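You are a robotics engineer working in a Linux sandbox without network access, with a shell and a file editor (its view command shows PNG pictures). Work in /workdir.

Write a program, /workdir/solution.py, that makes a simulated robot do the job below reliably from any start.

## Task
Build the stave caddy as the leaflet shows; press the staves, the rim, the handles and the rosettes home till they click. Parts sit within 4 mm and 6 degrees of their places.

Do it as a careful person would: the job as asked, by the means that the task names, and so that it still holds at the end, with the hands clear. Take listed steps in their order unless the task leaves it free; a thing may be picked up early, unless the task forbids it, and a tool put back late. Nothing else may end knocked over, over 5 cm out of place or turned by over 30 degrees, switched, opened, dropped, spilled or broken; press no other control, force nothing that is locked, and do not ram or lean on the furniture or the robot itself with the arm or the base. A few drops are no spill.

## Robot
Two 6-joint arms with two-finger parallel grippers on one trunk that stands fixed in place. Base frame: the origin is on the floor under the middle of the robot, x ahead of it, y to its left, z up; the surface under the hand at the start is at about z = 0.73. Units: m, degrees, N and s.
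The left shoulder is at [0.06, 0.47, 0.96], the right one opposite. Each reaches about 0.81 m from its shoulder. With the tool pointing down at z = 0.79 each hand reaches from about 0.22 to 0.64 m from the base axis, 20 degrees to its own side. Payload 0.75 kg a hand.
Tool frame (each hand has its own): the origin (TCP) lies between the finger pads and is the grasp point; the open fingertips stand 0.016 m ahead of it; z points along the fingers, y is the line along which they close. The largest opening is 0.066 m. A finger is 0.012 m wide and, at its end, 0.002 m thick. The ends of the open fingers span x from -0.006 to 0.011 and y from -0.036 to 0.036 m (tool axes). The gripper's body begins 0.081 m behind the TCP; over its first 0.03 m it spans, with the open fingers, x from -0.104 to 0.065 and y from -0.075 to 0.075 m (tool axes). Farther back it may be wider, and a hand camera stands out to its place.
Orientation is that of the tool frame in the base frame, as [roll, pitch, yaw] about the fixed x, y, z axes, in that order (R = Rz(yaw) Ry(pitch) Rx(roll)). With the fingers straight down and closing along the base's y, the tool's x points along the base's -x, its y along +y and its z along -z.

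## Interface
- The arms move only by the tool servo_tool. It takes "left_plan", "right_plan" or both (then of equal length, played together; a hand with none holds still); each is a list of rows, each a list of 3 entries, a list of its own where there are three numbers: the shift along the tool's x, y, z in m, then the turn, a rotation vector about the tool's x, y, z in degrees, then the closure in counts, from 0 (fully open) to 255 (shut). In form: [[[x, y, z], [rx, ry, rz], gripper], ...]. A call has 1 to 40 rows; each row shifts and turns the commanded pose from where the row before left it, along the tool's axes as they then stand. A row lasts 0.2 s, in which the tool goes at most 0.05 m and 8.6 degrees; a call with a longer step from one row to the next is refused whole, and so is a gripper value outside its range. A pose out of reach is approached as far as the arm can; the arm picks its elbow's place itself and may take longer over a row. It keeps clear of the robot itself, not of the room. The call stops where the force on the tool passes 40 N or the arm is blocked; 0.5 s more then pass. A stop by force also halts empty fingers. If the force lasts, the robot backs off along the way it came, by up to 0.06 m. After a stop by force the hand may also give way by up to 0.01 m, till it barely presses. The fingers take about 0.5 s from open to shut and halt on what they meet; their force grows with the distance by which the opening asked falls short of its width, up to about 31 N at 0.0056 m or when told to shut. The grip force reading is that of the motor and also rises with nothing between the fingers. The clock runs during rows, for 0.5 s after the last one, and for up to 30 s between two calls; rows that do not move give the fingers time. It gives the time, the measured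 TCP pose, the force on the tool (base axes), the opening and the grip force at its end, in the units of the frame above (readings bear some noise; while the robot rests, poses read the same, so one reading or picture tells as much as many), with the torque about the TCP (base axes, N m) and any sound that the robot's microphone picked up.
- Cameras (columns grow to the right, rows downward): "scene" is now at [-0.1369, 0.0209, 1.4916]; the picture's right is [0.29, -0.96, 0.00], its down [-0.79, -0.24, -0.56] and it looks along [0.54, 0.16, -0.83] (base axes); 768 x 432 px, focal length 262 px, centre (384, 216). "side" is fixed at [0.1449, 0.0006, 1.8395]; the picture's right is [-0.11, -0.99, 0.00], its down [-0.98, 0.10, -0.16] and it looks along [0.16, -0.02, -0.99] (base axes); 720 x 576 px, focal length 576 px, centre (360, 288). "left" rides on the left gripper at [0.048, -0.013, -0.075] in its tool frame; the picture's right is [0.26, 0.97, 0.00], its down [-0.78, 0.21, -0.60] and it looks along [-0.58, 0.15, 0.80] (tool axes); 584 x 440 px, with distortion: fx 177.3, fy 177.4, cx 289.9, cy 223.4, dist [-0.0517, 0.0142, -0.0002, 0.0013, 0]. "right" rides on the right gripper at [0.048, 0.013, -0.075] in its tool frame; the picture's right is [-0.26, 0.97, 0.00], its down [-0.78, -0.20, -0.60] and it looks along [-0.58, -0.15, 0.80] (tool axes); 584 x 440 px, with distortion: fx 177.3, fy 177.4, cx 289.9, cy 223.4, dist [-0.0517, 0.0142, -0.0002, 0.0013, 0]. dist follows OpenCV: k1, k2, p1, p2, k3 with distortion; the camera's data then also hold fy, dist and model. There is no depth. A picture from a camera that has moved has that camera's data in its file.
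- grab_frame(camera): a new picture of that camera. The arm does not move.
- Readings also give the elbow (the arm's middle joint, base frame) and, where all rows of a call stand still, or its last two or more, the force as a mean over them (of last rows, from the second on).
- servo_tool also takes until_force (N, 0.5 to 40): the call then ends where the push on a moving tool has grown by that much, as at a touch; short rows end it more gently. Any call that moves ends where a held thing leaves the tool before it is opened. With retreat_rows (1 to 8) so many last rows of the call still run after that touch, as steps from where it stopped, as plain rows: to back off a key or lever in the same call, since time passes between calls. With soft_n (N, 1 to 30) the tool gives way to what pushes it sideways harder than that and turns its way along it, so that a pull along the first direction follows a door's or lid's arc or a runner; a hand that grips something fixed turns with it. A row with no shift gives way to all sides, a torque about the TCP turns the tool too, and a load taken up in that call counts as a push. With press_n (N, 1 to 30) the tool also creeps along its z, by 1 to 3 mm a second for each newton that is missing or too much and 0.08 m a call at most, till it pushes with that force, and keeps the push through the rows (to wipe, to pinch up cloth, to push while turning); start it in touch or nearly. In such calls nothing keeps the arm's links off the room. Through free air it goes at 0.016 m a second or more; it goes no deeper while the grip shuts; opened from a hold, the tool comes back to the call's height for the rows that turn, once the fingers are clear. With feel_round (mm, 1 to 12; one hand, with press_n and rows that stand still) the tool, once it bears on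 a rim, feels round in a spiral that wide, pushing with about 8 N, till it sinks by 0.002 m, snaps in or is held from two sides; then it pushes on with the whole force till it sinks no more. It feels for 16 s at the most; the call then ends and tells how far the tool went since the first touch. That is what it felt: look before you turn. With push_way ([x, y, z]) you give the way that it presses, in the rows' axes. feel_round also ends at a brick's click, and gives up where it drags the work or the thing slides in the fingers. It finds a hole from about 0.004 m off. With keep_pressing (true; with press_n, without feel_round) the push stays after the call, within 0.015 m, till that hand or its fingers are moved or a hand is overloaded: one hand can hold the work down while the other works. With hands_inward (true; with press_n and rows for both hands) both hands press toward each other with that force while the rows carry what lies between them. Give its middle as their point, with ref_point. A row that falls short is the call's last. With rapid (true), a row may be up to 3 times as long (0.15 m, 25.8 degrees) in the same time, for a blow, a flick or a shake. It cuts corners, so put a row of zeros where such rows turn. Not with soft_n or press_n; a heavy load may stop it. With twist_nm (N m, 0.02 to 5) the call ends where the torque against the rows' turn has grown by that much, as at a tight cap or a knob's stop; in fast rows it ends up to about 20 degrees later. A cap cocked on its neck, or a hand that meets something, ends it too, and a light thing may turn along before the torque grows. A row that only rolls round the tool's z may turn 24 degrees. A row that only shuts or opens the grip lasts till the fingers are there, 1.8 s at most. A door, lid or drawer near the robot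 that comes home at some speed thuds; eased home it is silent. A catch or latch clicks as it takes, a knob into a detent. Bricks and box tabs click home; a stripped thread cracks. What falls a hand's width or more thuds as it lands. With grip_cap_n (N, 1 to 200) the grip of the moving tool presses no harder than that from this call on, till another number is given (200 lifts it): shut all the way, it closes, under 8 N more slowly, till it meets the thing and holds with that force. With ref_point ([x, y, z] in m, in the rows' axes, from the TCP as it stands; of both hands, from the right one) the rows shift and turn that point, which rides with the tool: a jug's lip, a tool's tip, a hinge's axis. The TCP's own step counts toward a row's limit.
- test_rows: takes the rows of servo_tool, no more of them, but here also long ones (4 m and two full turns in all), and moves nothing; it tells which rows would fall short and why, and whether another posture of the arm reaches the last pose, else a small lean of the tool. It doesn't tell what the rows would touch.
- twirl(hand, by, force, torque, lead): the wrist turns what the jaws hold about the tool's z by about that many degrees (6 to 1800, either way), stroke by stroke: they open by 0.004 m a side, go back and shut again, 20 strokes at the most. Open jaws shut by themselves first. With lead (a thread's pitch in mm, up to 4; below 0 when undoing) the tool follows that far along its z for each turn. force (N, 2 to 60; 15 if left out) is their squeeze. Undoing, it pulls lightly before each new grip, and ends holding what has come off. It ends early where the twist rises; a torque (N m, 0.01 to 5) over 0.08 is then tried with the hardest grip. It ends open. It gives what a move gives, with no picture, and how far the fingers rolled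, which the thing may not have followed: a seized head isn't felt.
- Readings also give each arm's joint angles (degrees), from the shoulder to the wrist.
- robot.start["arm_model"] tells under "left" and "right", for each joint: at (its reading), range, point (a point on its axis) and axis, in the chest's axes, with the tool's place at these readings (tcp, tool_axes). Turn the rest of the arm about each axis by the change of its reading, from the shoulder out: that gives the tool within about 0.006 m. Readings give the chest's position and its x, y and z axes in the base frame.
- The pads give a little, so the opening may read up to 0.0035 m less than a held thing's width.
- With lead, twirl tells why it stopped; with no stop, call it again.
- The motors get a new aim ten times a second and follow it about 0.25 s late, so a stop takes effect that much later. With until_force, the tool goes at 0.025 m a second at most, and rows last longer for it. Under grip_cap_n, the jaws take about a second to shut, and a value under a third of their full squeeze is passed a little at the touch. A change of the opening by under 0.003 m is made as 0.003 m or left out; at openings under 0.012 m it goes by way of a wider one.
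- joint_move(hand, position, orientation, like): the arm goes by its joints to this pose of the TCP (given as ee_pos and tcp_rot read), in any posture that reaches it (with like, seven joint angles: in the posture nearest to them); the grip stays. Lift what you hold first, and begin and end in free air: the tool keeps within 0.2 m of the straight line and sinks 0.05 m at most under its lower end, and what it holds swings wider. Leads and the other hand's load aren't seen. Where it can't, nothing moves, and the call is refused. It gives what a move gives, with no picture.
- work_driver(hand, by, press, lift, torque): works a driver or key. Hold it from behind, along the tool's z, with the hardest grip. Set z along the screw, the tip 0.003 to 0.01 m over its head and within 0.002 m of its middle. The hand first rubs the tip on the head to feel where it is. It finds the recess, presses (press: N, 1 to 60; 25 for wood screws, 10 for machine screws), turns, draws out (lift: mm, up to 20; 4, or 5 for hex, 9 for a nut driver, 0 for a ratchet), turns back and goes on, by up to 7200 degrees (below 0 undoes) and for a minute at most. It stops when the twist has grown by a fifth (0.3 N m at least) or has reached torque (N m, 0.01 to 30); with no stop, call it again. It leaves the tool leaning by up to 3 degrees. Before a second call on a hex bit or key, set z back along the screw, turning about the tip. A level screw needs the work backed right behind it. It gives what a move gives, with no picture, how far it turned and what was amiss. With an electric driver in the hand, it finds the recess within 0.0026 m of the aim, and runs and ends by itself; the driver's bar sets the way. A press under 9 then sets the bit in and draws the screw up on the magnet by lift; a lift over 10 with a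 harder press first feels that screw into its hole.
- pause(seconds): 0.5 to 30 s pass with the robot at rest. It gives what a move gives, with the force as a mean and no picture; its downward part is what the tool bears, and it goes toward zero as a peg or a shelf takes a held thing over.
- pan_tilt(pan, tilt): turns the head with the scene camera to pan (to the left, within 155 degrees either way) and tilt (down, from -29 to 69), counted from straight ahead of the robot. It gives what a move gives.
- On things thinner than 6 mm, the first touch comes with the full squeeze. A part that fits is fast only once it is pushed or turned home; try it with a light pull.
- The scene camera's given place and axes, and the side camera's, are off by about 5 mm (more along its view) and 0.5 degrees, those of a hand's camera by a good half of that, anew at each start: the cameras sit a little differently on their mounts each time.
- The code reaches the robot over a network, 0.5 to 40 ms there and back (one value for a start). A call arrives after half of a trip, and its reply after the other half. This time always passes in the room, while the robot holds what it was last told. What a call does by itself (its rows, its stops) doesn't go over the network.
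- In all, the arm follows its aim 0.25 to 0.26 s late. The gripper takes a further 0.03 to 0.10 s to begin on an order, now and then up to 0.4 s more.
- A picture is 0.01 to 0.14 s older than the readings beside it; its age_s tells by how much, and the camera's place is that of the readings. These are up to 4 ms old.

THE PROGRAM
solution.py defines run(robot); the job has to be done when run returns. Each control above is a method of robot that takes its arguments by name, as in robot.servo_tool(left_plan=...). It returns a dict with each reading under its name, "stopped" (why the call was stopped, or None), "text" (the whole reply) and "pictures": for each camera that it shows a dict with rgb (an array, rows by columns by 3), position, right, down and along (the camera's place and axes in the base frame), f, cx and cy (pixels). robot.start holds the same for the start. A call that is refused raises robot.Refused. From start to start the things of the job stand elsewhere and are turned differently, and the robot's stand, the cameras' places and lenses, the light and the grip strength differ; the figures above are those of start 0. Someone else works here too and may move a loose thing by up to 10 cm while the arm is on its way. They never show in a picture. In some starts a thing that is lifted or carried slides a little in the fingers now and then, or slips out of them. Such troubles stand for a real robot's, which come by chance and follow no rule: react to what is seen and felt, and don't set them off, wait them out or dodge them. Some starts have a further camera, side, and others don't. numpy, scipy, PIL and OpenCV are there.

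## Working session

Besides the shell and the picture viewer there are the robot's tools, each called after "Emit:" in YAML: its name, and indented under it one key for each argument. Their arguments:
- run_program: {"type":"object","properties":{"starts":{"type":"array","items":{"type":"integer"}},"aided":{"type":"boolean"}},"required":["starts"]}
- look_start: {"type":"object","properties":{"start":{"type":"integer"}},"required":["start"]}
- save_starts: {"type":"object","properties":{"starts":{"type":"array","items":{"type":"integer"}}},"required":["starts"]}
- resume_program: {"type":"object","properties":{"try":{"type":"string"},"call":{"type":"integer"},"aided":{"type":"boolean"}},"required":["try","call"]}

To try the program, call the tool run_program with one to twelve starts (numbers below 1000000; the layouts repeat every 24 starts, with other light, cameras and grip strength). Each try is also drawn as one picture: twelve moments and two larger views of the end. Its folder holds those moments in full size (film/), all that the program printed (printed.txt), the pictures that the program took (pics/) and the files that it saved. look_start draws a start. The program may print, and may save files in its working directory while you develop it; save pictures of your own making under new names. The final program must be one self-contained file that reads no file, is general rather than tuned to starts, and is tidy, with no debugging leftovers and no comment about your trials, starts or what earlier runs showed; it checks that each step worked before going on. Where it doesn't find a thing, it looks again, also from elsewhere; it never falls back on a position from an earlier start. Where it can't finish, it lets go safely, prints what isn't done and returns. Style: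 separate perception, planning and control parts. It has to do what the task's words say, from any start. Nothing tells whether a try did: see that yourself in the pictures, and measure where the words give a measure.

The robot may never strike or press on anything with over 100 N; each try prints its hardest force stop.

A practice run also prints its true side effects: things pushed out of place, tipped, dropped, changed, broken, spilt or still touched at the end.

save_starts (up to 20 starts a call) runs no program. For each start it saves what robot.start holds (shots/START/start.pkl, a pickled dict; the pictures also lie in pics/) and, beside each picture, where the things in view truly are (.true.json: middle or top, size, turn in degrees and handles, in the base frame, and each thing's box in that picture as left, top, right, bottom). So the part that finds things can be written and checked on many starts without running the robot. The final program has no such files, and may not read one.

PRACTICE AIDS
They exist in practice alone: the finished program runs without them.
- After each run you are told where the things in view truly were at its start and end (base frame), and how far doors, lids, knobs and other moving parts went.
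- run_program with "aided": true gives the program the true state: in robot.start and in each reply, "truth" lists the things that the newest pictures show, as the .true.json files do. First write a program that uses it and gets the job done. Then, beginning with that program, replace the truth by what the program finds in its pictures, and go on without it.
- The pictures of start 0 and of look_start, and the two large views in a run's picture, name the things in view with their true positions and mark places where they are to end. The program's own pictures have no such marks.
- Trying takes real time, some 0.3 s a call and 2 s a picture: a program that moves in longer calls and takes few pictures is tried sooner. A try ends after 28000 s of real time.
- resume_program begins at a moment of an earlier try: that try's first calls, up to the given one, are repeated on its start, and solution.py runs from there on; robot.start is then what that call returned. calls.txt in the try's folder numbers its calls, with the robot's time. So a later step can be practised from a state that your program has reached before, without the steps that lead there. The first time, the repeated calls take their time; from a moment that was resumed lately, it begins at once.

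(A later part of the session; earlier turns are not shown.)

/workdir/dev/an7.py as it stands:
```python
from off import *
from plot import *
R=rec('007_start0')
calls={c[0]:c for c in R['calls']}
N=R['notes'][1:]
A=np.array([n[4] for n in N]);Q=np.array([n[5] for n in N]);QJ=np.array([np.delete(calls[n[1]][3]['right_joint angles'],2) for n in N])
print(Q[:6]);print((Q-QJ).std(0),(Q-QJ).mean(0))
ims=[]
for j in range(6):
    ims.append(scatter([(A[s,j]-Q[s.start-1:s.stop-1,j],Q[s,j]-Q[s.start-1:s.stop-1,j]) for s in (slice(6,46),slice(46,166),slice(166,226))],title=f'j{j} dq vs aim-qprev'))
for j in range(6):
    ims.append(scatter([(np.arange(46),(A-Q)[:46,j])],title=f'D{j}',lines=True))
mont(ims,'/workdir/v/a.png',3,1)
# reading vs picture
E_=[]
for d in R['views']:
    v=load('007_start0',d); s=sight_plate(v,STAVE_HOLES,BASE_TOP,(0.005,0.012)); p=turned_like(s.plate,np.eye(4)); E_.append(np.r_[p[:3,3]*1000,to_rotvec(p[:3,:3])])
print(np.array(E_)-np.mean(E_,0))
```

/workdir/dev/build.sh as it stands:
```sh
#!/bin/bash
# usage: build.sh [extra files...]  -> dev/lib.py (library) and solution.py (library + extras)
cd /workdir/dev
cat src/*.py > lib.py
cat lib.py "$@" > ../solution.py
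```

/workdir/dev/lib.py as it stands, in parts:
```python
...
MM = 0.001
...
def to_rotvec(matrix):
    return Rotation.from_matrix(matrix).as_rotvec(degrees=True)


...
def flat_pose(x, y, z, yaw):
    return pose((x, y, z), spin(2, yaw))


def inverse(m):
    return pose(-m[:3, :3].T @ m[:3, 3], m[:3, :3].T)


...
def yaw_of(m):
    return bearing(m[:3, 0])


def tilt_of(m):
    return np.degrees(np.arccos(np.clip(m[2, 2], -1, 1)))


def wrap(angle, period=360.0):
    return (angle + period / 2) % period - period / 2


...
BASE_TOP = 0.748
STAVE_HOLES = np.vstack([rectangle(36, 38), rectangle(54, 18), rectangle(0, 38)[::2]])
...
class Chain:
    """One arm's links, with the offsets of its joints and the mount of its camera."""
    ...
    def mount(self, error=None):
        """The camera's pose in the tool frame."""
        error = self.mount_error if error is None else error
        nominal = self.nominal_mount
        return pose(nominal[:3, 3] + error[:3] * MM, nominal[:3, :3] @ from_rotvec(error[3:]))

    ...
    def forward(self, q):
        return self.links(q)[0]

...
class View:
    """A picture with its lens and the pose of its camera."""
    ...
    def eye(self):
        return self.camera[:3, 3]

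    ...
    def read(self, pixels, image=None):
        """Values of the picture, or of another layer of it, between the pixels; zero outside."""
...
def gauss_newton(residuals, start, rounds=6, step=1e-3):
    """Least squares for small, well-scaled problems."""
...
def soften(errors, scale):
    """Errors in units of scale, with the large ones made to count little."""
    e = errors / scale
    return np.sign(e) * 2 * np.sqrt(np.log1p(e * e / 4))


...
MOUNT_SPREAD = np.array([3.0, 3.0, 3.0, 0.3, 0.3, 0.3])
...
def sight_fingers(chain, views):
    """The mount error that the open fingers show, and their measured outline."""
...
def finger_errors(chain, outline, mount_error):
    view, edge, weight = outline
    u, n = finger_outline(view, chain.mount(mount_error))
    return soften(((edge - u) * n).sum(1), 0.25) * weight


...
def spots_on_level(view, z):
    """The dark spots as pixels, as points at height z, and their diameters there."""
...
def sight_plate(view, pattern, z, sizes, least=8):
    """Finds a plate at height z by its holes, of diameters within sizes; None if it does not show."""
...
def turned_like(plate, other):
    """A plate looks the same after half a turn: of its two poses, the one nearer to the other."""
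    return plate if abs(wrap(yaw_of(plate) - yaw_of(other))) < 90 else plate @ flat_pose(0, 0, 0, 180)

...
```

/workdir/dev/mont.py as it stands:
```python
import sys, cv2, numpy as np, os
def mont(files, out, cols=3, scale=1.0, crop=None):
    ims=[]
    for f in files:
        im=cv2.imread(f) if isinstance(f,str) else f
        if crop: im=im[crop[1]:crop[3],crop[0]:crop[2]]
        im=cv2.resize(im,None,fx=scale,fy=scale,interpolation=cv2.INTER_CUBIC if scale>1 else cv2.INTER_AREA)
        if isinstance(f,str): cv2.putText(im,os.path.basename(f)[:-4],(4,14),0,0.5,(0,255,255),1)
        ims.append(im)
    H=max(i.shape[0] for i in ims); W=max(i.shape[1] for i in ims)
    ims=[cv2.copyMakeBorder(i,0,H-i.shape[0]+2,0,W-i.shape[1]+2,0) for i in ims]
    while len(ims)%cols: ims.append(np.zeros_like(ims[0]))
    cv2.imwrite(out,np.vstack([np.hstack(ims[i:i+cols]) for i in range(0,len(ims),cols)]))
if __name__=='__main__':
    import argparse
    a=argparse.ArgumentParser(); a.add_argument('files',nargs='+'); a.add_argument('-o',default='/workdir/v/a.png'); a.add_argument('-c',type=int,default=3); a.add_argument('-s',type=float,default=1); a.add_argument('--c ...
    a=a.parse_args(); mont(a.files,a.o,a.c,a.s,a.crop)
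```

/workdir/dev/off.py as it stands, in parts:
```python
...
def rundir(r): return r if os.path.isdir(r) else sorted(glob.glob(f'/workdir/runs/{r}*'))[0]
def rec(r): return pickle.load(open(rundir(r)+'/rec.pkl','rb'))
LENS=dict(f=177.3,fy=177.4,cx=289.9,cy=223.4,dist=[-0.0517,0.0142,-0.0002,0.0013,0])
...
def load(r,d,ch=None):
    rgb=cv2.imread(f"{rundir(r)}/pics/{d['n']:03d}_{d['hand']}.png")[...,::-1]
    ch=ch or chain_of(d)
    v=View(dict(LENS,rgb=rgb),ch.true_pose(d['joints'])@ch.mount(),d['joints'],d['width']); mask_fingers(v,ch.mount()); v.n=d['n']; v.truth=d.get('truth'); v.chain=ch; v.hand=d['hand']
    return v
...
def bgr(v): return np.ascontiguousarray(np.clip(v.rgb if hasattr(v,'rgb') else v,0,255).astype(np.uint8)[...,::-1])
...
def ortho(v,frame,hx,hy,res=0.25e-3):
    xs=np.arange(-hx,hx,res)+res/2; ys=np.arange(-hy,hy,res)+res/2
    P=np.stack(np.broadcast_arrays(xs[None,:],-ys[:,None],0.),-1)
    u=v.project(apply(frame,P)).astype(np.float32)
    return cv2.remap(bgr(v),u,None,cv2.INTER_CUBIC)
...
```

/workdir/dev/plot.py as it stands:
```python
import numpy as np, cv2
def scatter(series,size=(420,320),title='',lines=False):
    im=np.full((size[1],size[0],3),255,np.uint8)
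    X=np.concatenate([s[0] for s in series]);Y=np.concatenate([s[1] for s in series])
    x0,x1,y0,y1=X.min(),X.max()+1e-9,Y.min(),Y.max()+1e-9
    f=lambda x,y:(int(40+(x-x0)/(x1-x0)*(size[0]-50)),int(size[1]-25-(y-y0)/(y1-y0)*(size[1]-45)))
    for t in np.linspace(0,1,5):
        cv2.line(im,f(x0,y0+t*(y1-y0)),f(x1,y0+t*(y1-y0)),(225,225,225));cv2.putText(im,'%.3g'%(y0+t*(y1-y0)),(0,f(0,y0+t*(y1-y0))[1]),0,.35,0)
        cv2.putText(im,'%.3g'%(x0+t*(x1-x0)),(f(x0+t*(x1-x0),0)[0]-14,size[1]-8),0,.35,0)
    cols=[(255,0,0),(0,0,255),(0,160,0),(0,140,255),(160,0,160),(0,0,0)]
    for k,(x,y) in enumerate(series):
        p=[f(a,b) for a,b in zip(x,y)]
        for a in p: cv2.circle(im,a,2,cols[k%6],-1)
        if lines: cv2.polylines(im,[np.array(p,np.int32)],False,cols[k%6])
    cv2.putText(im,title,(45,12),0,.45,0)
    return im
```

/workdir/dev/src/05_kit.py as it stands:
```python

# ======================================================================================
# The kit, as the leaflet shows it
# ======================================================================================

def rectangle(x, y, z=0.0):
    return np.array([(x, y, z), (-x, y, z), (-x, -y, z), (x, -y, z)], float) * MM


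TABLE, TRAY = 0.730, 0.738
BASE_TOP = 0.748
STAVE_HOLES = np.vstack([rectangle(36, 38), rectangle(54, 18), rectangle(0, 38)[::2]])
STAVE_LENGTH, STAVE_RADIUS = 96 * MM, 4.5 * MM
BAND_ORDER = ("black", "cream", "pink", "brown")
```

View /workdir/v/a.png

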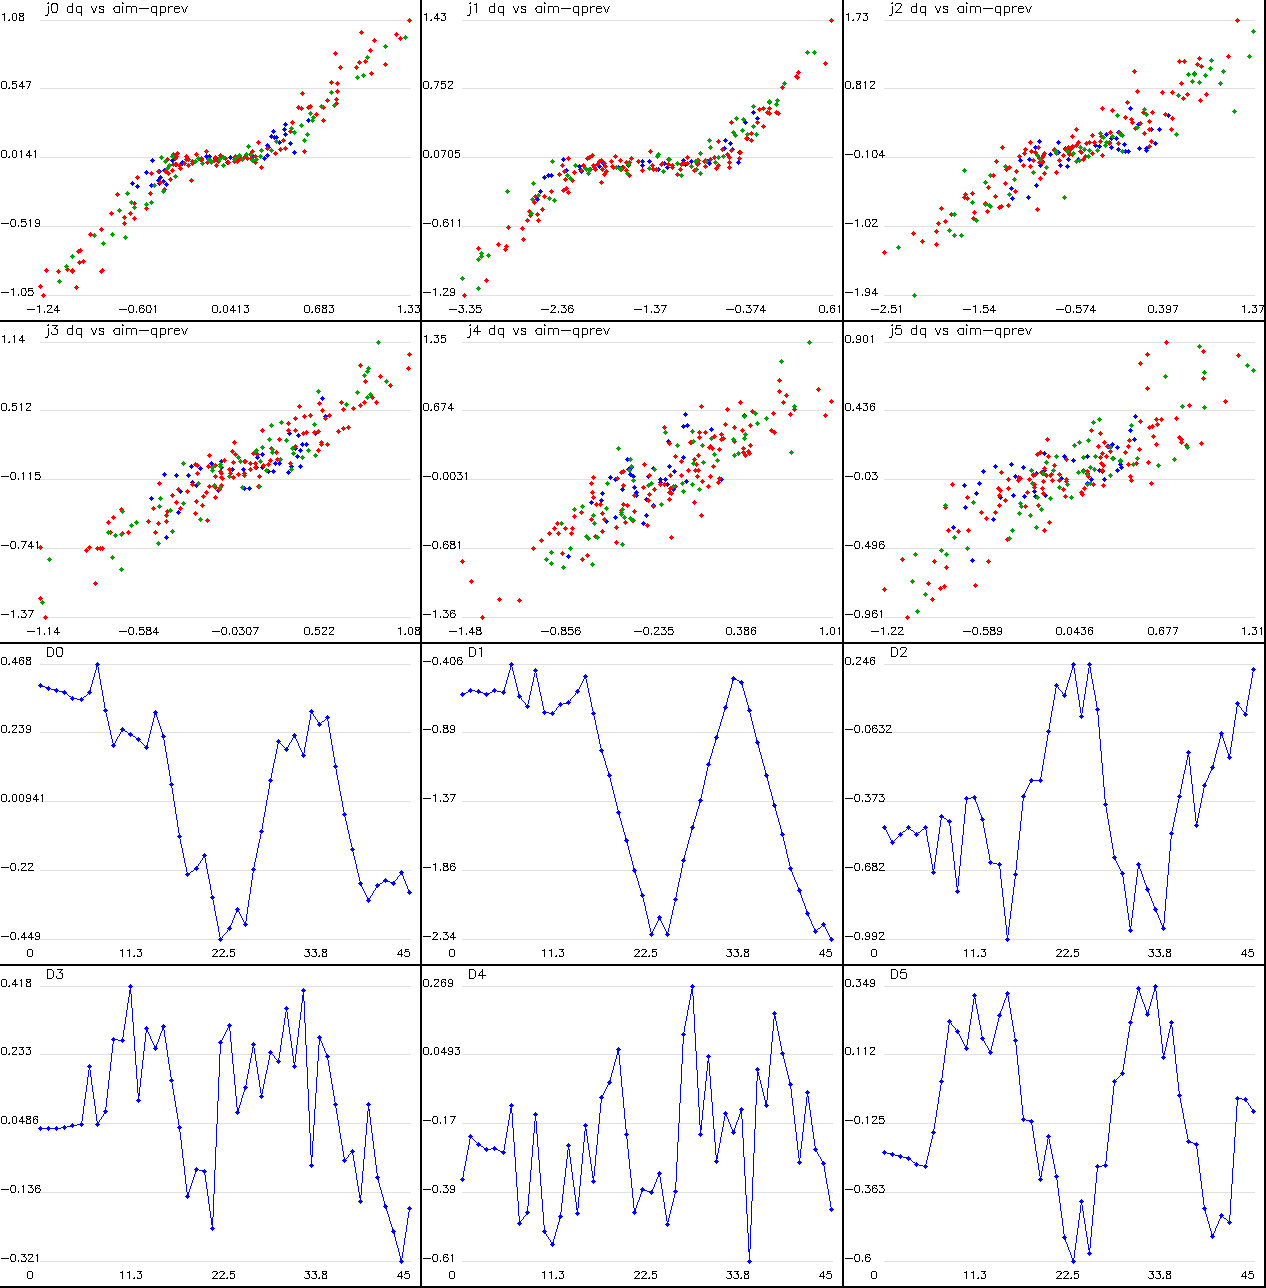

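```bash
cd /workdir/dev; ls ../runs/007_start0/pics | tr '\n' ' ' | head -c 1500; echo; head -16 ../runs/007_start0/calls.txt; python3 -c "
from off import *
print([d['n'] for d in rec('007_start0')['views']])"
```

```text
000_left.json 000_left.png 000_right.json 000_right.png 000_scene.json 000_scene.png 000_side.json 000_side.png 013_right.json 013_right.png 015_right.json 015_right.png 017_right.json 017_right.png 019_right.json 019_right.png 021_right.json 021_right.png 024_right.json 024_right.png 026_right.json 026_right.png 028_right.json 028_right.png 030_right.json 030_right.png 032_right.json 032_right.png 035_right.json 035_right.png 037_right.json 037_right.png 039_right.json 039_right.png 041_right.json 041_right.png 043_right.json 043_right.png 046_right.json 046_right.png 048_right.json 048_right.png 050_right.json 050_right.png 052_right.json 052_right.png 054_right.json 054_right.png 081_right.json 081_right.png 083_right.json 083_right.png 085_right.json 085_right.png 087_right.json 087_right.png 089_right.json 089_right.png 092_right.json 092_right.png 094_right.json 094_right.png 096_right.json 096_right.png 098_right.json 098_right.png 100_right.json 100_right.png 103_right.json 103_right.png 105_right.json 105_right.png 107_right.json 107_right.png 109_right.json 109_right.png 111_right.json 111_right.png 
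1 2.2 s joint_move
2 3.5 s joint_move
3 6.8 s servo_tool
4 7.6 s servo_tool
5 8.3 s servo_tool
6 9.0 s servo_tool
7 9.8 s servo_tool
8 10.5 s servo_tool
9 11.2 s servo_tool
10 12.4 s servo_tool
11 12.4 s grab_frame
12 13.6 s servo_tool
13 13.6 s grab_frame
14 14.7 s servo_tool
15 14.8 s grab_frame
16 15.9 s servo_tool
[11, 13, 15, 17, 19, 21, 23, 25, 27, 29, 31, 33, 35, 37, 39, 41, 43, 45, 47, 49, 71, 73, 75, 77, 79, 81, 83, 85, 87, 89, 91, 93, 95, 97, 99]
```

```bash
cd /workdir/dev; python3 - <<'E'
import re
s=open('off.py').read()
s=s.replace("def rec(r): return pickle.load(open(rundir(r)+'/rec.pkl','rb'))","""import functools
@functools.lru_cache(64)
def rec(r):
    R=pickle.load(open(rundir(r)+'/rec.pkl','rb'))
    for h in ('left','right'):
        fs=sorted((f for f in glob.glob(f'{rundir(r)}/pics/*_{h}.png') if not os.path.basename(f).startswith('000')),key=lambda f:int(os.path.basename(f).split('_')[0]))
        vs=[d for d in R['views'] if d['hand']==h]
        for d,f in zip(vs[::-1],fs[::-1]): d['file']=f
    return R""")
s=s.replace("""cv2.imread(f"{rundir(r)}/pics/{d['n']:03d}_{d['hand']}.png")""","cv2.imread(d['file'])")
open('off.py','w').write(s)
E
python3 an7.py | tail -36
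```

```text
[0.03 0.04 0.07 0.05 0.07 0.06] [-0.   -0.08  0.14  0.01 -0.11  0.05]
[[ 0.23 -1.43 -0.4  -0.14  0.11 -0.09]
 [ 0.47 -1.12 -0.62 -0.05 -0.04 -0.11]
 [ 0.21 -0.6  -0.17 -0.06  0.11 -0.08]
 [ 0.56 -0.51  0.03 -0.09  0.03 -0.04]
 [ 0.58 -0.07  0.02  0.02 -0.18 -0.05]
 [ 0.41  0.03  0.32 -0.03  0.01 -0.02]
 [ 0.62  0.53  0.36  0.03 -0.02 -0.04]
 [ 0.54  0.67  0.31  0.04 -0.16 -0.05]
 [ 0.6   0.73  0.63  0.15 -0.13 -0.01]
 [ 0.42  0.81  0.62  0.07  0.05  0.06]
 [ 0.38  0.82  0.64  0.08  0.04  0.08]
 [ 0.46  0.81  0.82  0.09 -0.05 -0.04]
 [ 0.49  0.92  0.8   0.16 -0.03  0.04]
 [ 0.21  1.06  0.6   0.17  0.06  0.  ]
 [-0.07  0.69  0.49  0.08 -0.05  0.07]
 [-0.11  0.72  0.45  0.2  -0.04  0.05]
 [-0.19  0.68  0.31  0.1  -0.2  -0.  ]
 [-0.41  0.62  0.06  0.05  0.02  0.03]
 [-0.69  0.2  -0.23  0.09  0.11  0.07]
 [-0.41  0.04  0.05  0.    0.02 -0.  ]
 [-0.4   0.01 -0.12 -0.06  0.01  0.06]
 [-0.53  0.08 -0.11 -0.07  0.1   0.08]
 [-0.66 -0.34 -0.47  0.05  0.01  0.05]
 [-0.55 -0.46 -0.64 -0.04  0.04  0.04]
 [-0.03  0.26  0.04  0.05  0.02 -0.01]
 [ 0.06  0.02 -0.25  0.04 -0.12 -0.01]
 [ 0.22 -1.44 -0.7  -0.07 -0.07 -0.1 ]
 [-0.14 -0.82 -0.49 -0.1  -0.01 -0.05]
 [-0.38 -0.54 -0.4  -0.08  0.04 -0.  ]
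 [-0.44 -0.47 -0.53 -0.01 -0.06 -0.07]
 [-0.25 -0.99 -0.48 -0.21  0.16  0.02]
 [-0.46 -0.6  -0.62  0.    0.08  0.08]
 [-0.04 -0.02 -0.05 -0.22  0.04  0.03]
 [-1.04  0.2  -0.1  -0.12  0.14  0.05]
 [ 0.37 -0.48 -0.2  -0.13 -0.03 -0.06]]
```

```bash
cd /workdir/dev; cat > an8.py <<'E'
from off import *
R=rec('007_start0'); ch=Chain('right')
N=R['notes']; Q=np.array([n[5] for n in N]); K=[n[1] for n in N]
V=[load('007_start0',d) for d in R['views']]
S=[sight_plate(v,STAVE_HOLES,BASE_TOP,(0.005,0.012)) for v in V]
C=[inverse(v.camera)@turned_like(s.plate,np.eye(4)) for v,s in zip(V,S)]
idx=[K.index(v.n-1) for v in V]
def play(b):
    t=Q[0]-np.sign(Q[0]-[13,-20,120,0,80,-7])*b; out=[]
    for q in Q: t=np.clip(t,q-b,q+b); out.append(t)
    return np.array(out)
def res(x):
    T=play(np.abs(x[:6])); P=[ch.forward(T[i]+[0,0,-1,-4,4,6.])@ch.mount()@c for i,c in zip(idx,C)]
    E=np.array([np.r_[p[:3,3]*1000,to_rotvec(p[:3,:3])] for p in P]); return E-E.mean(0)
print(res(np.zeros(6)).std(0))
s=least_squares(lambda x:(res(x)*[1,1,1,2,2,3]).ravel(),np.full(6,0.1)); print(s.x,res(s.x).std(0))
E
python3 an8.py
```

```text
[0.37 0.68 0.74 0.08 0.11 0.08]
[-0.    0.    0.   -0.    0.04  0.04] [0.41 0.66 0.73 0.08 0.11 0.08]
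```

```bash
cd /workdir/dev; cat >> an8.py <<'E'
E0=res(np.zeros(6)); A=np.c_[Q[idx]-Q[idx].mean(0),np.ones(len(idx))]
c=np.linalg.lstsq(A,E0,rcond=None)[0]; print(c); print((E0-A@c).std(0))
print(np.c_[Q[idx]-Q[idx].mean(0),E0])
E
python3 an8.py
```

```text
[0.37 0.68 0.74 0.08 0.11 0.08]
[-0.    0.    0.   -0.    0.04  0.04] [0.41 0.66 0.73 0.08 0.11 0.08]
[[ 0.47  0.34  1.1   0.01 -0.06  0.01]
 [-0.83  1.29 -0.06  0.03 -0.01  0.16]
 [-0.51  0.63 -0.32 -0.06  0.02  0.15]
 [-0.4  -0.05  0.    0.03  0.09  0.11]
 [ 0.24 -0.27 -0.02 -0.14 -0.06 -0.01]
 [ 0.13  0.03 -0.01  0.04 -0.07 -0.03]
 [ 0.    0.   -0.   -0.   -0.    0.  ]]
[0.12 0.13 0.09 0.05 0.07 0.03]
[[-0.72 -1.22  0.62 -0.33 -0.41 -0.31  0.16 -1.46 -0.73 -0.08  0.21 -0.13]
 [-0.66 -0.77  0.15 -0.02  0.12 -0.33  0.42 -1.27 -0.88 -0.04  0.03 -0.14]
 [-0.36 -0.47 -0.06  0.09  0.23 -0.39  0.15 -0.8  -0.3  -0.06  0.15 -0.1 ]
 [-0.09 -0.5   0.03  0.05  0.07 -0.21  0.45 -0.81  0.   -0.08  0.07 -0.06]
 [ 0.01  0.02 -0.61  0.2   0.59  0.    0.5  -0.41  0.11 -0.01 -0.18 -0.07]
 [ 0.17  0.26 -0.84  0.21  0.78 -0.03  0.35 -0.32  0.53 -0.06 -0.02 -0.05]
 [ 0.34  0.42 -0.97  0.66  0.85  0.27  0.41  0.    0.61 -0.03 -0.04 -0.04]
 [ 0.52  0.62 -1.    0.62  0.77  0.46  0.33  0.2   0.65 -0.03 -0.19 -0.04]
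 [ 0.55  0.77 -1.21  0.82  1.14  0.49  0.41  0.15  1.02  0.06 -0.18  0.01]
 [ 0.78  0.89 -1.1   0.91  1.    0.56  0.21  0.22  1.09 -0.02 -0.01  0.09]
 [ 0.79  0.93 -1.17  0.91  1.03  0.58  0.16  0.24  1.12 -0.01 -0.03  0.1 ]
 [ 0.81  0.97 -1.3   0.89  0.62  0.7   0.    0.35  1.31  0.02 -0.09 -0.  ]
 [ 0.79  0.91 -1.14  0.92  0.42  0.55  0.    0.51  1.24  0.1  -0.05  0.08]
 [ 0.62  0.95 -0.92  0.7   0.16  0.61 -0.18  0.93  0.93  0.13  0.04  0.05]
 [ 0.43  0.92 -0.91  0.56  0.28  0.31 -0.37  0.67  0.76  0.03 -0.07  0.1 ]
 [ 0.42  0.91 -0.89  0.56  0.38  0.3  -0.36  0.66  0.71  0.15 -0.07  0.08]
 [ 0.41  0.86 -0.63 -0.09  0.16  0.36 -0.19  0.88  0.56  0.09 -0.27  0.  ]
 [ 0.22  0.91 -0.54 -0.29  0.02  0.29 -0.33  1.05  0.22  0.05 -0.04  0.03]
 [ 0.01  0.57 -0.08 -0.2  -0.19 -0.07 -0.61  0.64 -0.23  0.09  0.08  0.08]
 [-0.09  0.46 -0.09 -0.42 -0.18 -0.04 -0.28  0.53  0.04  0.02 -0.01 -0.01]
 [-0.24  0.5  -0.14 -0.07 -0.56 -0.59 -0.57  0.59 -0.23 -0.04  0.05  0.08]
 [-0.11 -0.01  0.63 -0.82 -0.53 -0.62 -0.17  0.62 -0.23 -0.01  0.06  0.06]
 [-0.56 -0.    0.48 -0.35 -0.79 -0.74 -0.65  0.34 -0.79  0.08  0.06  0.07]
 [-0.74 -0.32  0.75 -0.41 -0.64 -0.49 -0.38  0.14 -1.06 -0.    0.09  0.04]
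 [ 0.24 -0.37  1.02 -0.9  -1.27  0.27  0.12  0.68  0.01  0.15  0.01 -0.02]
 [-0.03 -0.84  0.96 -0.16 -0.63  0.25  0.11 -0.09 -0.42  0.08 -0.08  0.  ]
 [-0.9  -0.76  0.16 -0.77  0.09  0.16  0.46 -1.23 -1.02 -0.02 -0.03 -0.17]
 [-0.49 -0.78  0.81 -0.46 -0.45  0.18  0.02 -0.66 -0.77 -0.05  0.03 -0.07]
 [-0.63 -0.22  0.74 -0.14 -0.62  0.14 -0.32 -0.03 -0.77 -0.07  0.1   0.03]
 [-0.63 -1.07  1.12  0.11 -0.15 -0.48 -0.24 -0.59 -0.98 -0.02 -0.   -0.06]
 [-0.63 -1.32  1.12 -0.07 -0.2  -0.57 -0.1  -1.19 -0.89 -0.19  0.24  0.01]
 [-0.67 -0.95  1.29  0.26 -0.74 -0.61 -0.5  -0.48 -1.12  0.01  0.18  0.13]
 [ 0.15 -0.94  1.26 -1.11 -0.34  0.2   0.61 -0.05 -0.1  -0.14 -0.02 -0.02]
 [ 0.16 -0.08  1.26 -0.96 -0.3  -0.57 -0.26  0.65 -0.16 -0.09  0.02  0.04]
 [ 0.15 -1.23  1.21 -0.9  -0.7  -0.6   0.66 -0.65 -0.25 -0.03 -0.03 -0.11]]
```

```bash
cd /workdir/dev; cat > src/35_calib.py <<'E'


OFFSET_SPREAD = np.array([1.0, 1.0, 1.5, 4.0, 4.0, 4.0])


def calibrate(records, outlines):
    """Sets the joint offsets and camera mounts that make the sighted plates lie flat and keep still.

    A record holds a chain, a plate's name, its height and a sighting; outlines are those of each
    chain's fingers. A plate that was moved between two sightings only loses that one tie.
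    Returns by how much each sighting misses its height.
    """
    chains = list(outlines)
    seen = [inverse(s.view.camera) @ s.plate for _, _, _, s in records]
    heights = np.array([z for _, _, z, _ in records])
    names = [name for _, name, _, _ in records]
    ties = [(i, names.index(name, i + 1)) for i, name in enumerate(names) if name in names[i + 1:]]

    def plates(x):
        own = dict(zip(chains, x.reshape(-1, 12)))
        mounts = {chain: chain.mount(own[chain][6:]) for chain in chains}
        return np.array([chain.forward(s.view.joints + own[chain][:6]) @ mounts[chain] @ plate
                         for (chain, _, _, s), plate in zip(records, seen)])

    def residuals(x, slack):
        p = plates(x)
        parts = [soften(p[:, 2, 3] - heights, 0.5 * MM * slack), soften(p[:, :2, 2].ravel(), 0.004 * slack)]
        for i, j in ties:
            turn = wrap(yaw_of(p[i]) - yaw_of(p[j]), 180)
            parts.append(soften(np.r_[(p[i, :2, 3] - p[j, :2, 3]) / MM, 2 * turn], 0.5 * slack))
        for chain, own in zip(chains, x.reshape(-1, 12)):
            parts += [own[:6] / OFFSET_SPREAD, own[6:] / MOUNT_SPREAD, finger_errors(chain, outlines[chain], own[6:])]
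        return np.concatenate(parts)

    x = np.concatenate([np.r_[chain.offsets, chain.mount_error] for chain in chains])
    for slack in (12, 4, 1):
        x = gauss_newton(lambda x: residuals(x, slack), x, rounds=3)
    for chain, own in zip(chains, x.reshape(-1, 12)):
        chain.offsets, chain.mount_error = own[:6], own[6:]
    return plates(x)
E
./build.sh; cat > m1.py <<'E'
from off import *
for run in ('006_start0','006_start3'):
    R=rec(run); V=[load(run,d) for d in R['views']]; ch=Chain('right')
    ch.mount_error,out=sight_fingers(ch,V)
    recs=[]
    for v in V:
        s=sight_plate(v,STAVE_HOLES,BASE_TOP,(0.005,0.011))
        if s: print(v.n,len(s.holes),s.plate[:3,3]*1000); recs.append((ch,'base',BASE_TOP,s))
    recs=recs[:5] if run[-1]=='0' else recs[:3]
    t=time.time();P=calibrate(recs,{ch:out}); print(time.time()-t,ch.offsets,ch.mount_error); print(np.array([np.r_[p[:3,3]*1000,yaw_of(p),tilt_of(p)] for p in P]))
    pickle.dump(ch,open(f'ch_{run}.pkl','wb'))
    mont([bgr(v) for v in V[-12:]],f'/workdir/v/{"a" if run[-1]=="0" else "b"}.png',3)
E
python3 m1.py
```

```text
8 10 [360.94   6.2  735.2 ]
14 10 [350.71  11.17 733.42]
20 10 [355.96  13.66 737.56]
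26 10 [359.85  20.1  747.86]
32 10 [355.82  10.57 735.78]
34 10 [ 278.97 -227.01  733.98]
52 10 [ 294.01 -223.52  740.35]
54 10 [ 285.   -218.31  738.01]
56 10 [329.42  13.72 725.19]
0.08091926574707031 [-0.   -0.42 -0.24  4.76 -0.53  3.42] [ 0.38 -0.11 -5.69 -0.25  0.02 -0.09]
[[335.18  29.61 747.89  -3.87   0.26]
 [335.4   29.69 748.2   -3.87   0.21]
 [335.16  29.48 748.06 176.08   0.16]
 [335.5   29.31 747.56  -3.94   0.16]
 [335.45  29.98 748.08 176.16   0.35]]
8 10 [404.11  69.14 745.06]
14 10 [404.68  69.72 745.67]
20 10 [408.19  72.52 746.14]
26 10 [409.94  67.09 746.09]
32 10 [407.67  70.72 745.9 ]
34 8 [ 277.28 -152.93  752.27]
0.06914377212524414 [-0.    0.08  0.09 -0.99 -1.97  2.66] [ 0.27  1.81 -1.21 -0.11  0.23 -0.13]
[[414.14  78.27 747.92 -14.21   0.12]
 [414.25  78.06 748.11 165.88   0.11]
 [414.06  78.31 747.99 -14.19   0.12]]
```

View /workdir/v/a.png

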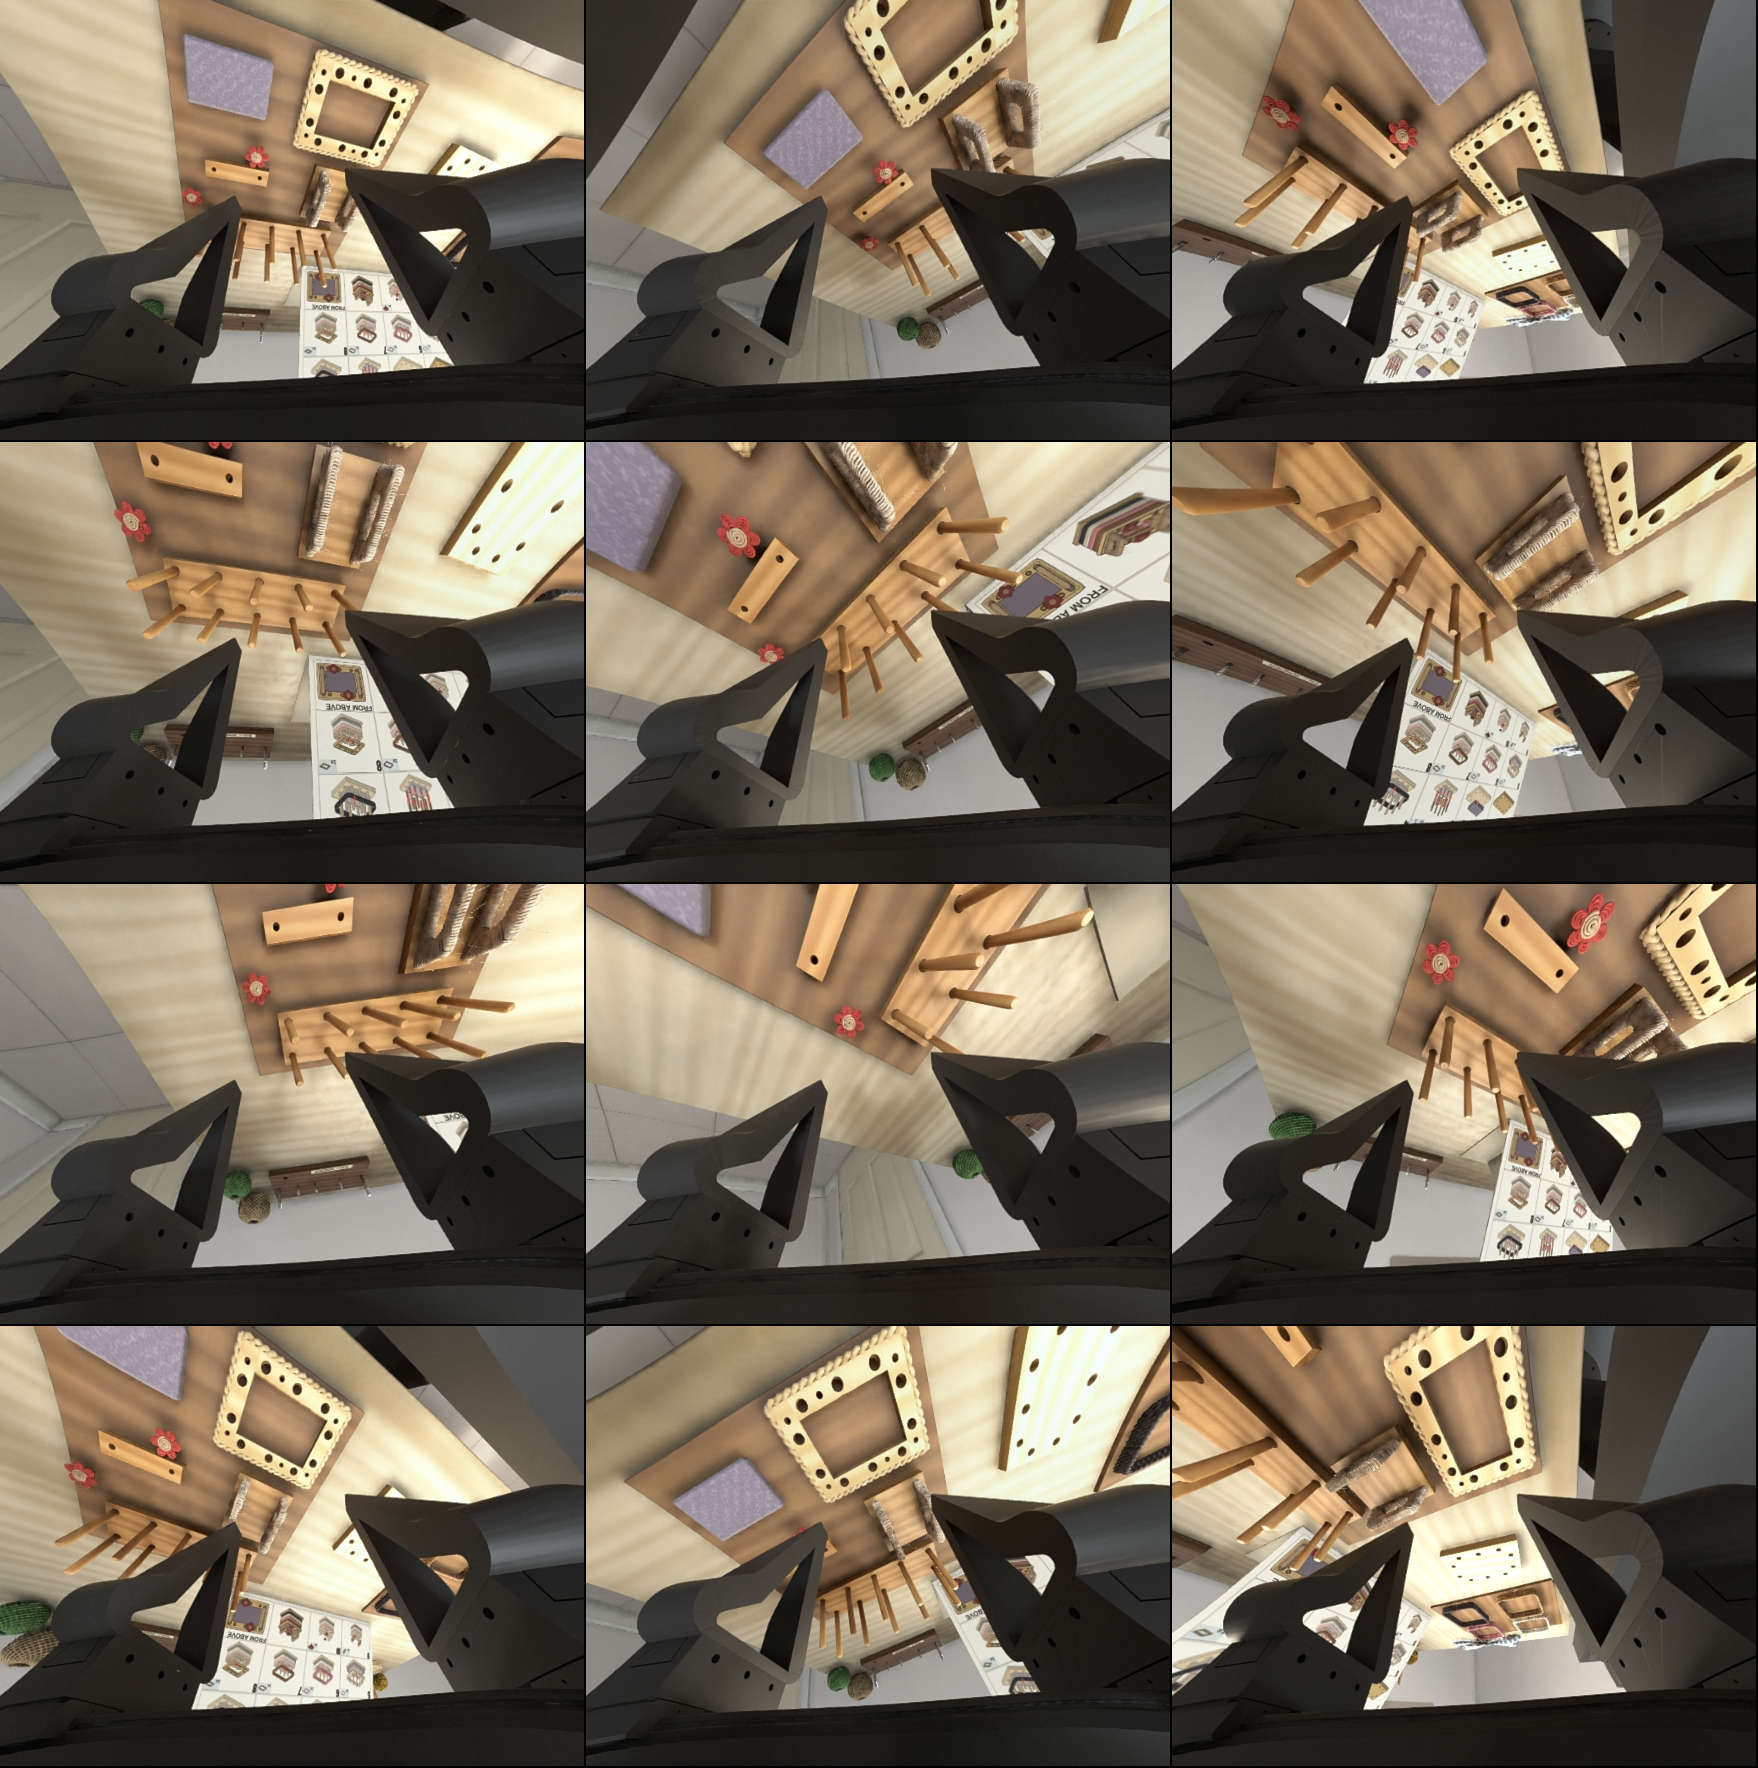

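```bash
cd /workdir/dev; cat > m2.py <<'E'
from off import *
run='006_start0'
R=rec(run); ch=pickle.load(open(f'ch_{run}.pkl','rb')); V=[load(run,d,ch) for d in R['views']]
ims=[]
for v in V[5:]:
    s=sight_plate(v,STAVE_HOLES,0.75,(0.005,0.014),7)
    if s and s.plate[1,3]<-0.1:
        p=turned_like(s.plate,flat_pose(0,0,0,90))
        print(v.n,len(s.holes),round(s.miss,2),p[:3,3]*1000,yaw_of(p),tilt_of(p))
        w=View(dict(LENS,rgb=v.rgb),inverse(p)@v.camera); w.free=v.free
        px,pts,d=spots_on_level(w,0); ok=np.abs(pts[:,:2]).max(1)<0.07
        if v.n in (34,54): print(np.c_[pts[ok,:2]*1000,d[ok]*1000])
        im=ortho(v,p,0.085,0.07,0.25e-3)
        for x in range(-80,81,10): cv2.line(im,(340+4*x,0),(340+4*x,8 if x else 20),(0,255,0))
        for y in range(-60,61,10): cv2.line(im,(0,280+4*y),(8 if y else 20,280+4*y),(0,255,0))
        ims.append(im)
mont(ims[:4],'/workdir/v/a.png',2)
E
python3 m2.py
```

```text
34 10 0.06 [ 278.02 -195.39  750.54] 90.75446994947386 0.14662033829608564
[[-53.96  34.08   5.83]
 [-35.96  37.93  10.26]
 [-17.99  37.96   5.42]
 [  0.02  38.04  10.24]
 [-54.01  17.98  10.25]
 [ 35.98  37.99  10.11]
 [ 53.81  33.87   5.5 ]
 [ 53.97  18.14  10.03]
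 [-53.96 -17.88  10.42]
 [-54.08 -34.01   6.06]
 [-36.08 -38.08  10.43]
 [ 53.96 -18.11   9.97]
 [  0.08 -37.97  10.42]
 [ 17.99 -38.16   5.82]
 [ 35.98 -38.08  10.3 ]
 [ 54.04 -33.84   5.56]]
38 7 0.05 [ 278.36 -196.02  750.82] 90.6272577523547 0.24053122207414943
52 10 0.06 [ 277.07 -196.06  750.37] 90.80210528726761 0.1702382977942025
54 10 0.08 [ 277.61 -196.12  750.77] 90.75664532339871 0.1391770247961266
[[ 53.95  33.92   5.71]
 [ 36.03  37.96  10.24]
 [ 54.08  18.02  10.3 ]
 [  0.03  38.    10.24]
 [-18.02  37.96   5.81]
 [-35.91  37.89  10.07]
 [-54.04  34.01   5.79]
 [ 53.96 -17.86  10.18]
 [-54.    18.01  10.36]
 [ 53.99 -33.87   5.69]
 [ 36.03 -37.93  10.16]
 [ 17.97 -38.11   5.65]
 [ -0.11 -38.02  10.37]
 [-54.12 -17.95  10.32]
 [-36.15 -38.04  10.31]
 [-54.17 -33.93   5.77]]
```

View /workdir/v/a.png

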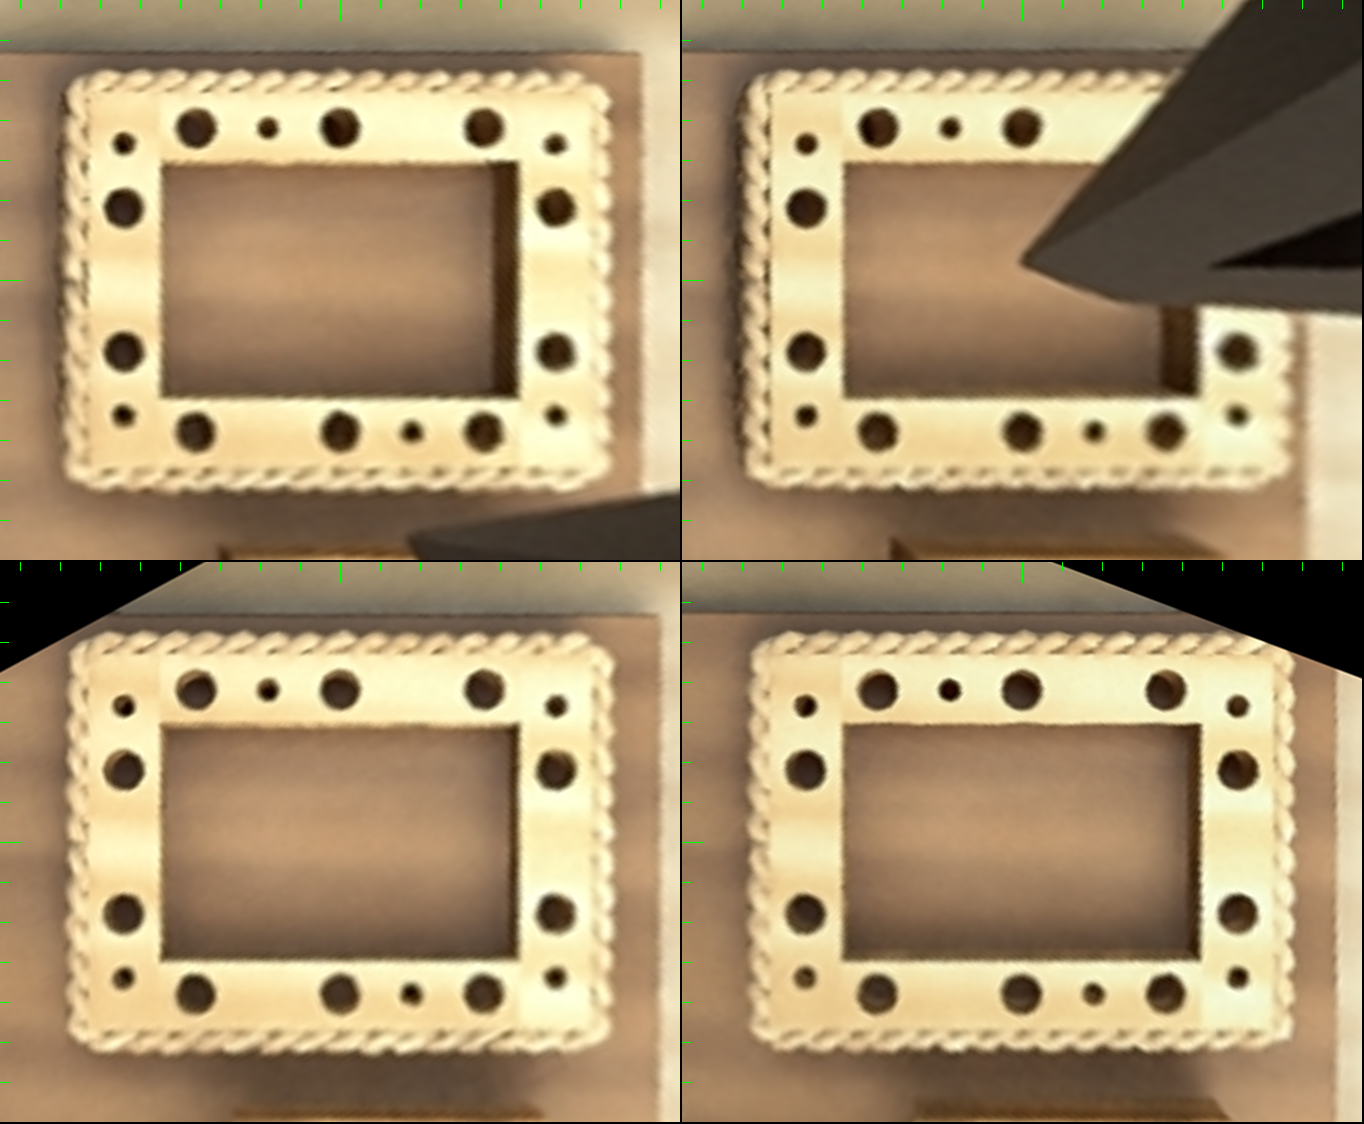

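```bash
cd /workdir/dev; python3 - <<'E'
s=open('src/05_kit.py').read()
s=s.replace('STAVE_LENGTH,','''HANDLE_HOLES = rectangle(54, 34)
ROSETTE_HOLES = rectangle(18, 38)[1::2]
RIM_HOLES = np.vstack([STAVE_HOLES, HANDLE_HOLES, ROSETTE_HOLES])
RIM_THICKNESS = 12 * MM
STAVE_LENGTH,''')
open('src/05_kit.py','w').write(s)
E
./build.sh; cat > m3.py <<'E'
from off import *
run='006_start0'
R=rec(run); ch=pickle.load(open(f'ch_{run}.pkl','rb')); V=[load(run,d,ch) for d in R['views']]
recs=[(ch,'base',BASE_TOP,sight_plate(v,STAVE_HOLES,BASE_TOP,(0.005,0.011))) for v in V[:5]]
for v in V[5:]:
    s=sight_plate(v,RIM_HOLES,0.75,(0.004,0.014),12)
    if s: recs.append((ch,'rim',0.750,s))
_,out=sight_fingers(ch,V); P=calibrate(recs,{ch:out}); print(ch.offsets,ch.mount_error); print(np.array([np.r_[p[:3,3]*1000,yaw_of(p),tilt_of(p)] for p in P]))
pickle.dump(ch,open(f'ch_{run}.pkl','wb'))
V={d['n']:load(run,d,ch) for d in R['views']}
def grid(im,res):
    h,w=im.shape[:2]; k=int(round(0.01/res))
    for x in range(w//2%k,w,k): cv2.line(im,(x,0),(x,8 if x!=w//2 else 20),(0,255,0))
    for y in range(h//2%k,h,k): cv2.line(im,(0,y),(8 if y!=h//2 else 20,y),(0,255,0))
    return im
if __name__=='__main__':
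    ims=[]
    for z in (0.750,0.79):
        for n in (40,44,36): ims.append(grid(ortho(V[n],flat_pose(0.39,-0.175,z,0),0.07,0.06,0.25e-3),0.25e-3))
    mont(ims,'/workdir/v/a.png',3)
    print({n:v.eye for n,v in V.items()})
E
python3 m3.py
```

```text
[-0.01 -0.67  0.21  4.74 -0.67  3.26] [ 0.42 -0.2  -5.68 -0.26  0.07 -0.08]
[[ 334.69   28.41  747.76  176.3     0.28]
 [ 334.78   28.19  748.09  176.29    0.21]
 [ 334.65   28.07  748.01   -3.73    0.18]
 [ 335.17   28.01  747.61   -3.69    0.15]
 [ 335.12   28.93  748.2   176.33    0.35]
 [ 276.13 -196.75  749.87  -89.09    0.02]
 [ 276.36 -197.57  750.11  -89.17    0.33]
 [ 275.94 -197.63  749.94   90.97    0.14]
 [ 276.2  -197.87  750.18   90.92    0.05]
 [ 275.93 -197.78  750.27  -89.14    0.35]]
{8: array([ 0.29, -0.04,  1.03]), 14: array([ 0.29, -0.02,  0.95]), 20: array([ 0.31, -0.04,  0.94]), 26: array([0.22, 0.  , 0.92]), 32: array([ 0.31, -0.01,  0.94]), 34: array([ 0.27, -0.3 ,  1.  ]), 36: array([ 0.25, -0.31,  0.96]), 38: array([ 0.26, -0.33,  0.95]), 40: array([ 0.42, -0.25,  1.  ]), 42: array([ 0.4 , -0.25,  0.96]), 44: array([ 0.4 , -0.27,  0.95]), 46: array([ 0.43, -0.37,  1.  ]), 48: array([ 0.4 , -0.37,  0.96]), 50: array([ 0.4 , -0.39,  0.95]), 52: array([ 0.27, -0.21,  1.  ]), 54: array([ 0.25, -0.22,  0.96]), 56: array([ 0.27, -0.24,  0.95])}
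```

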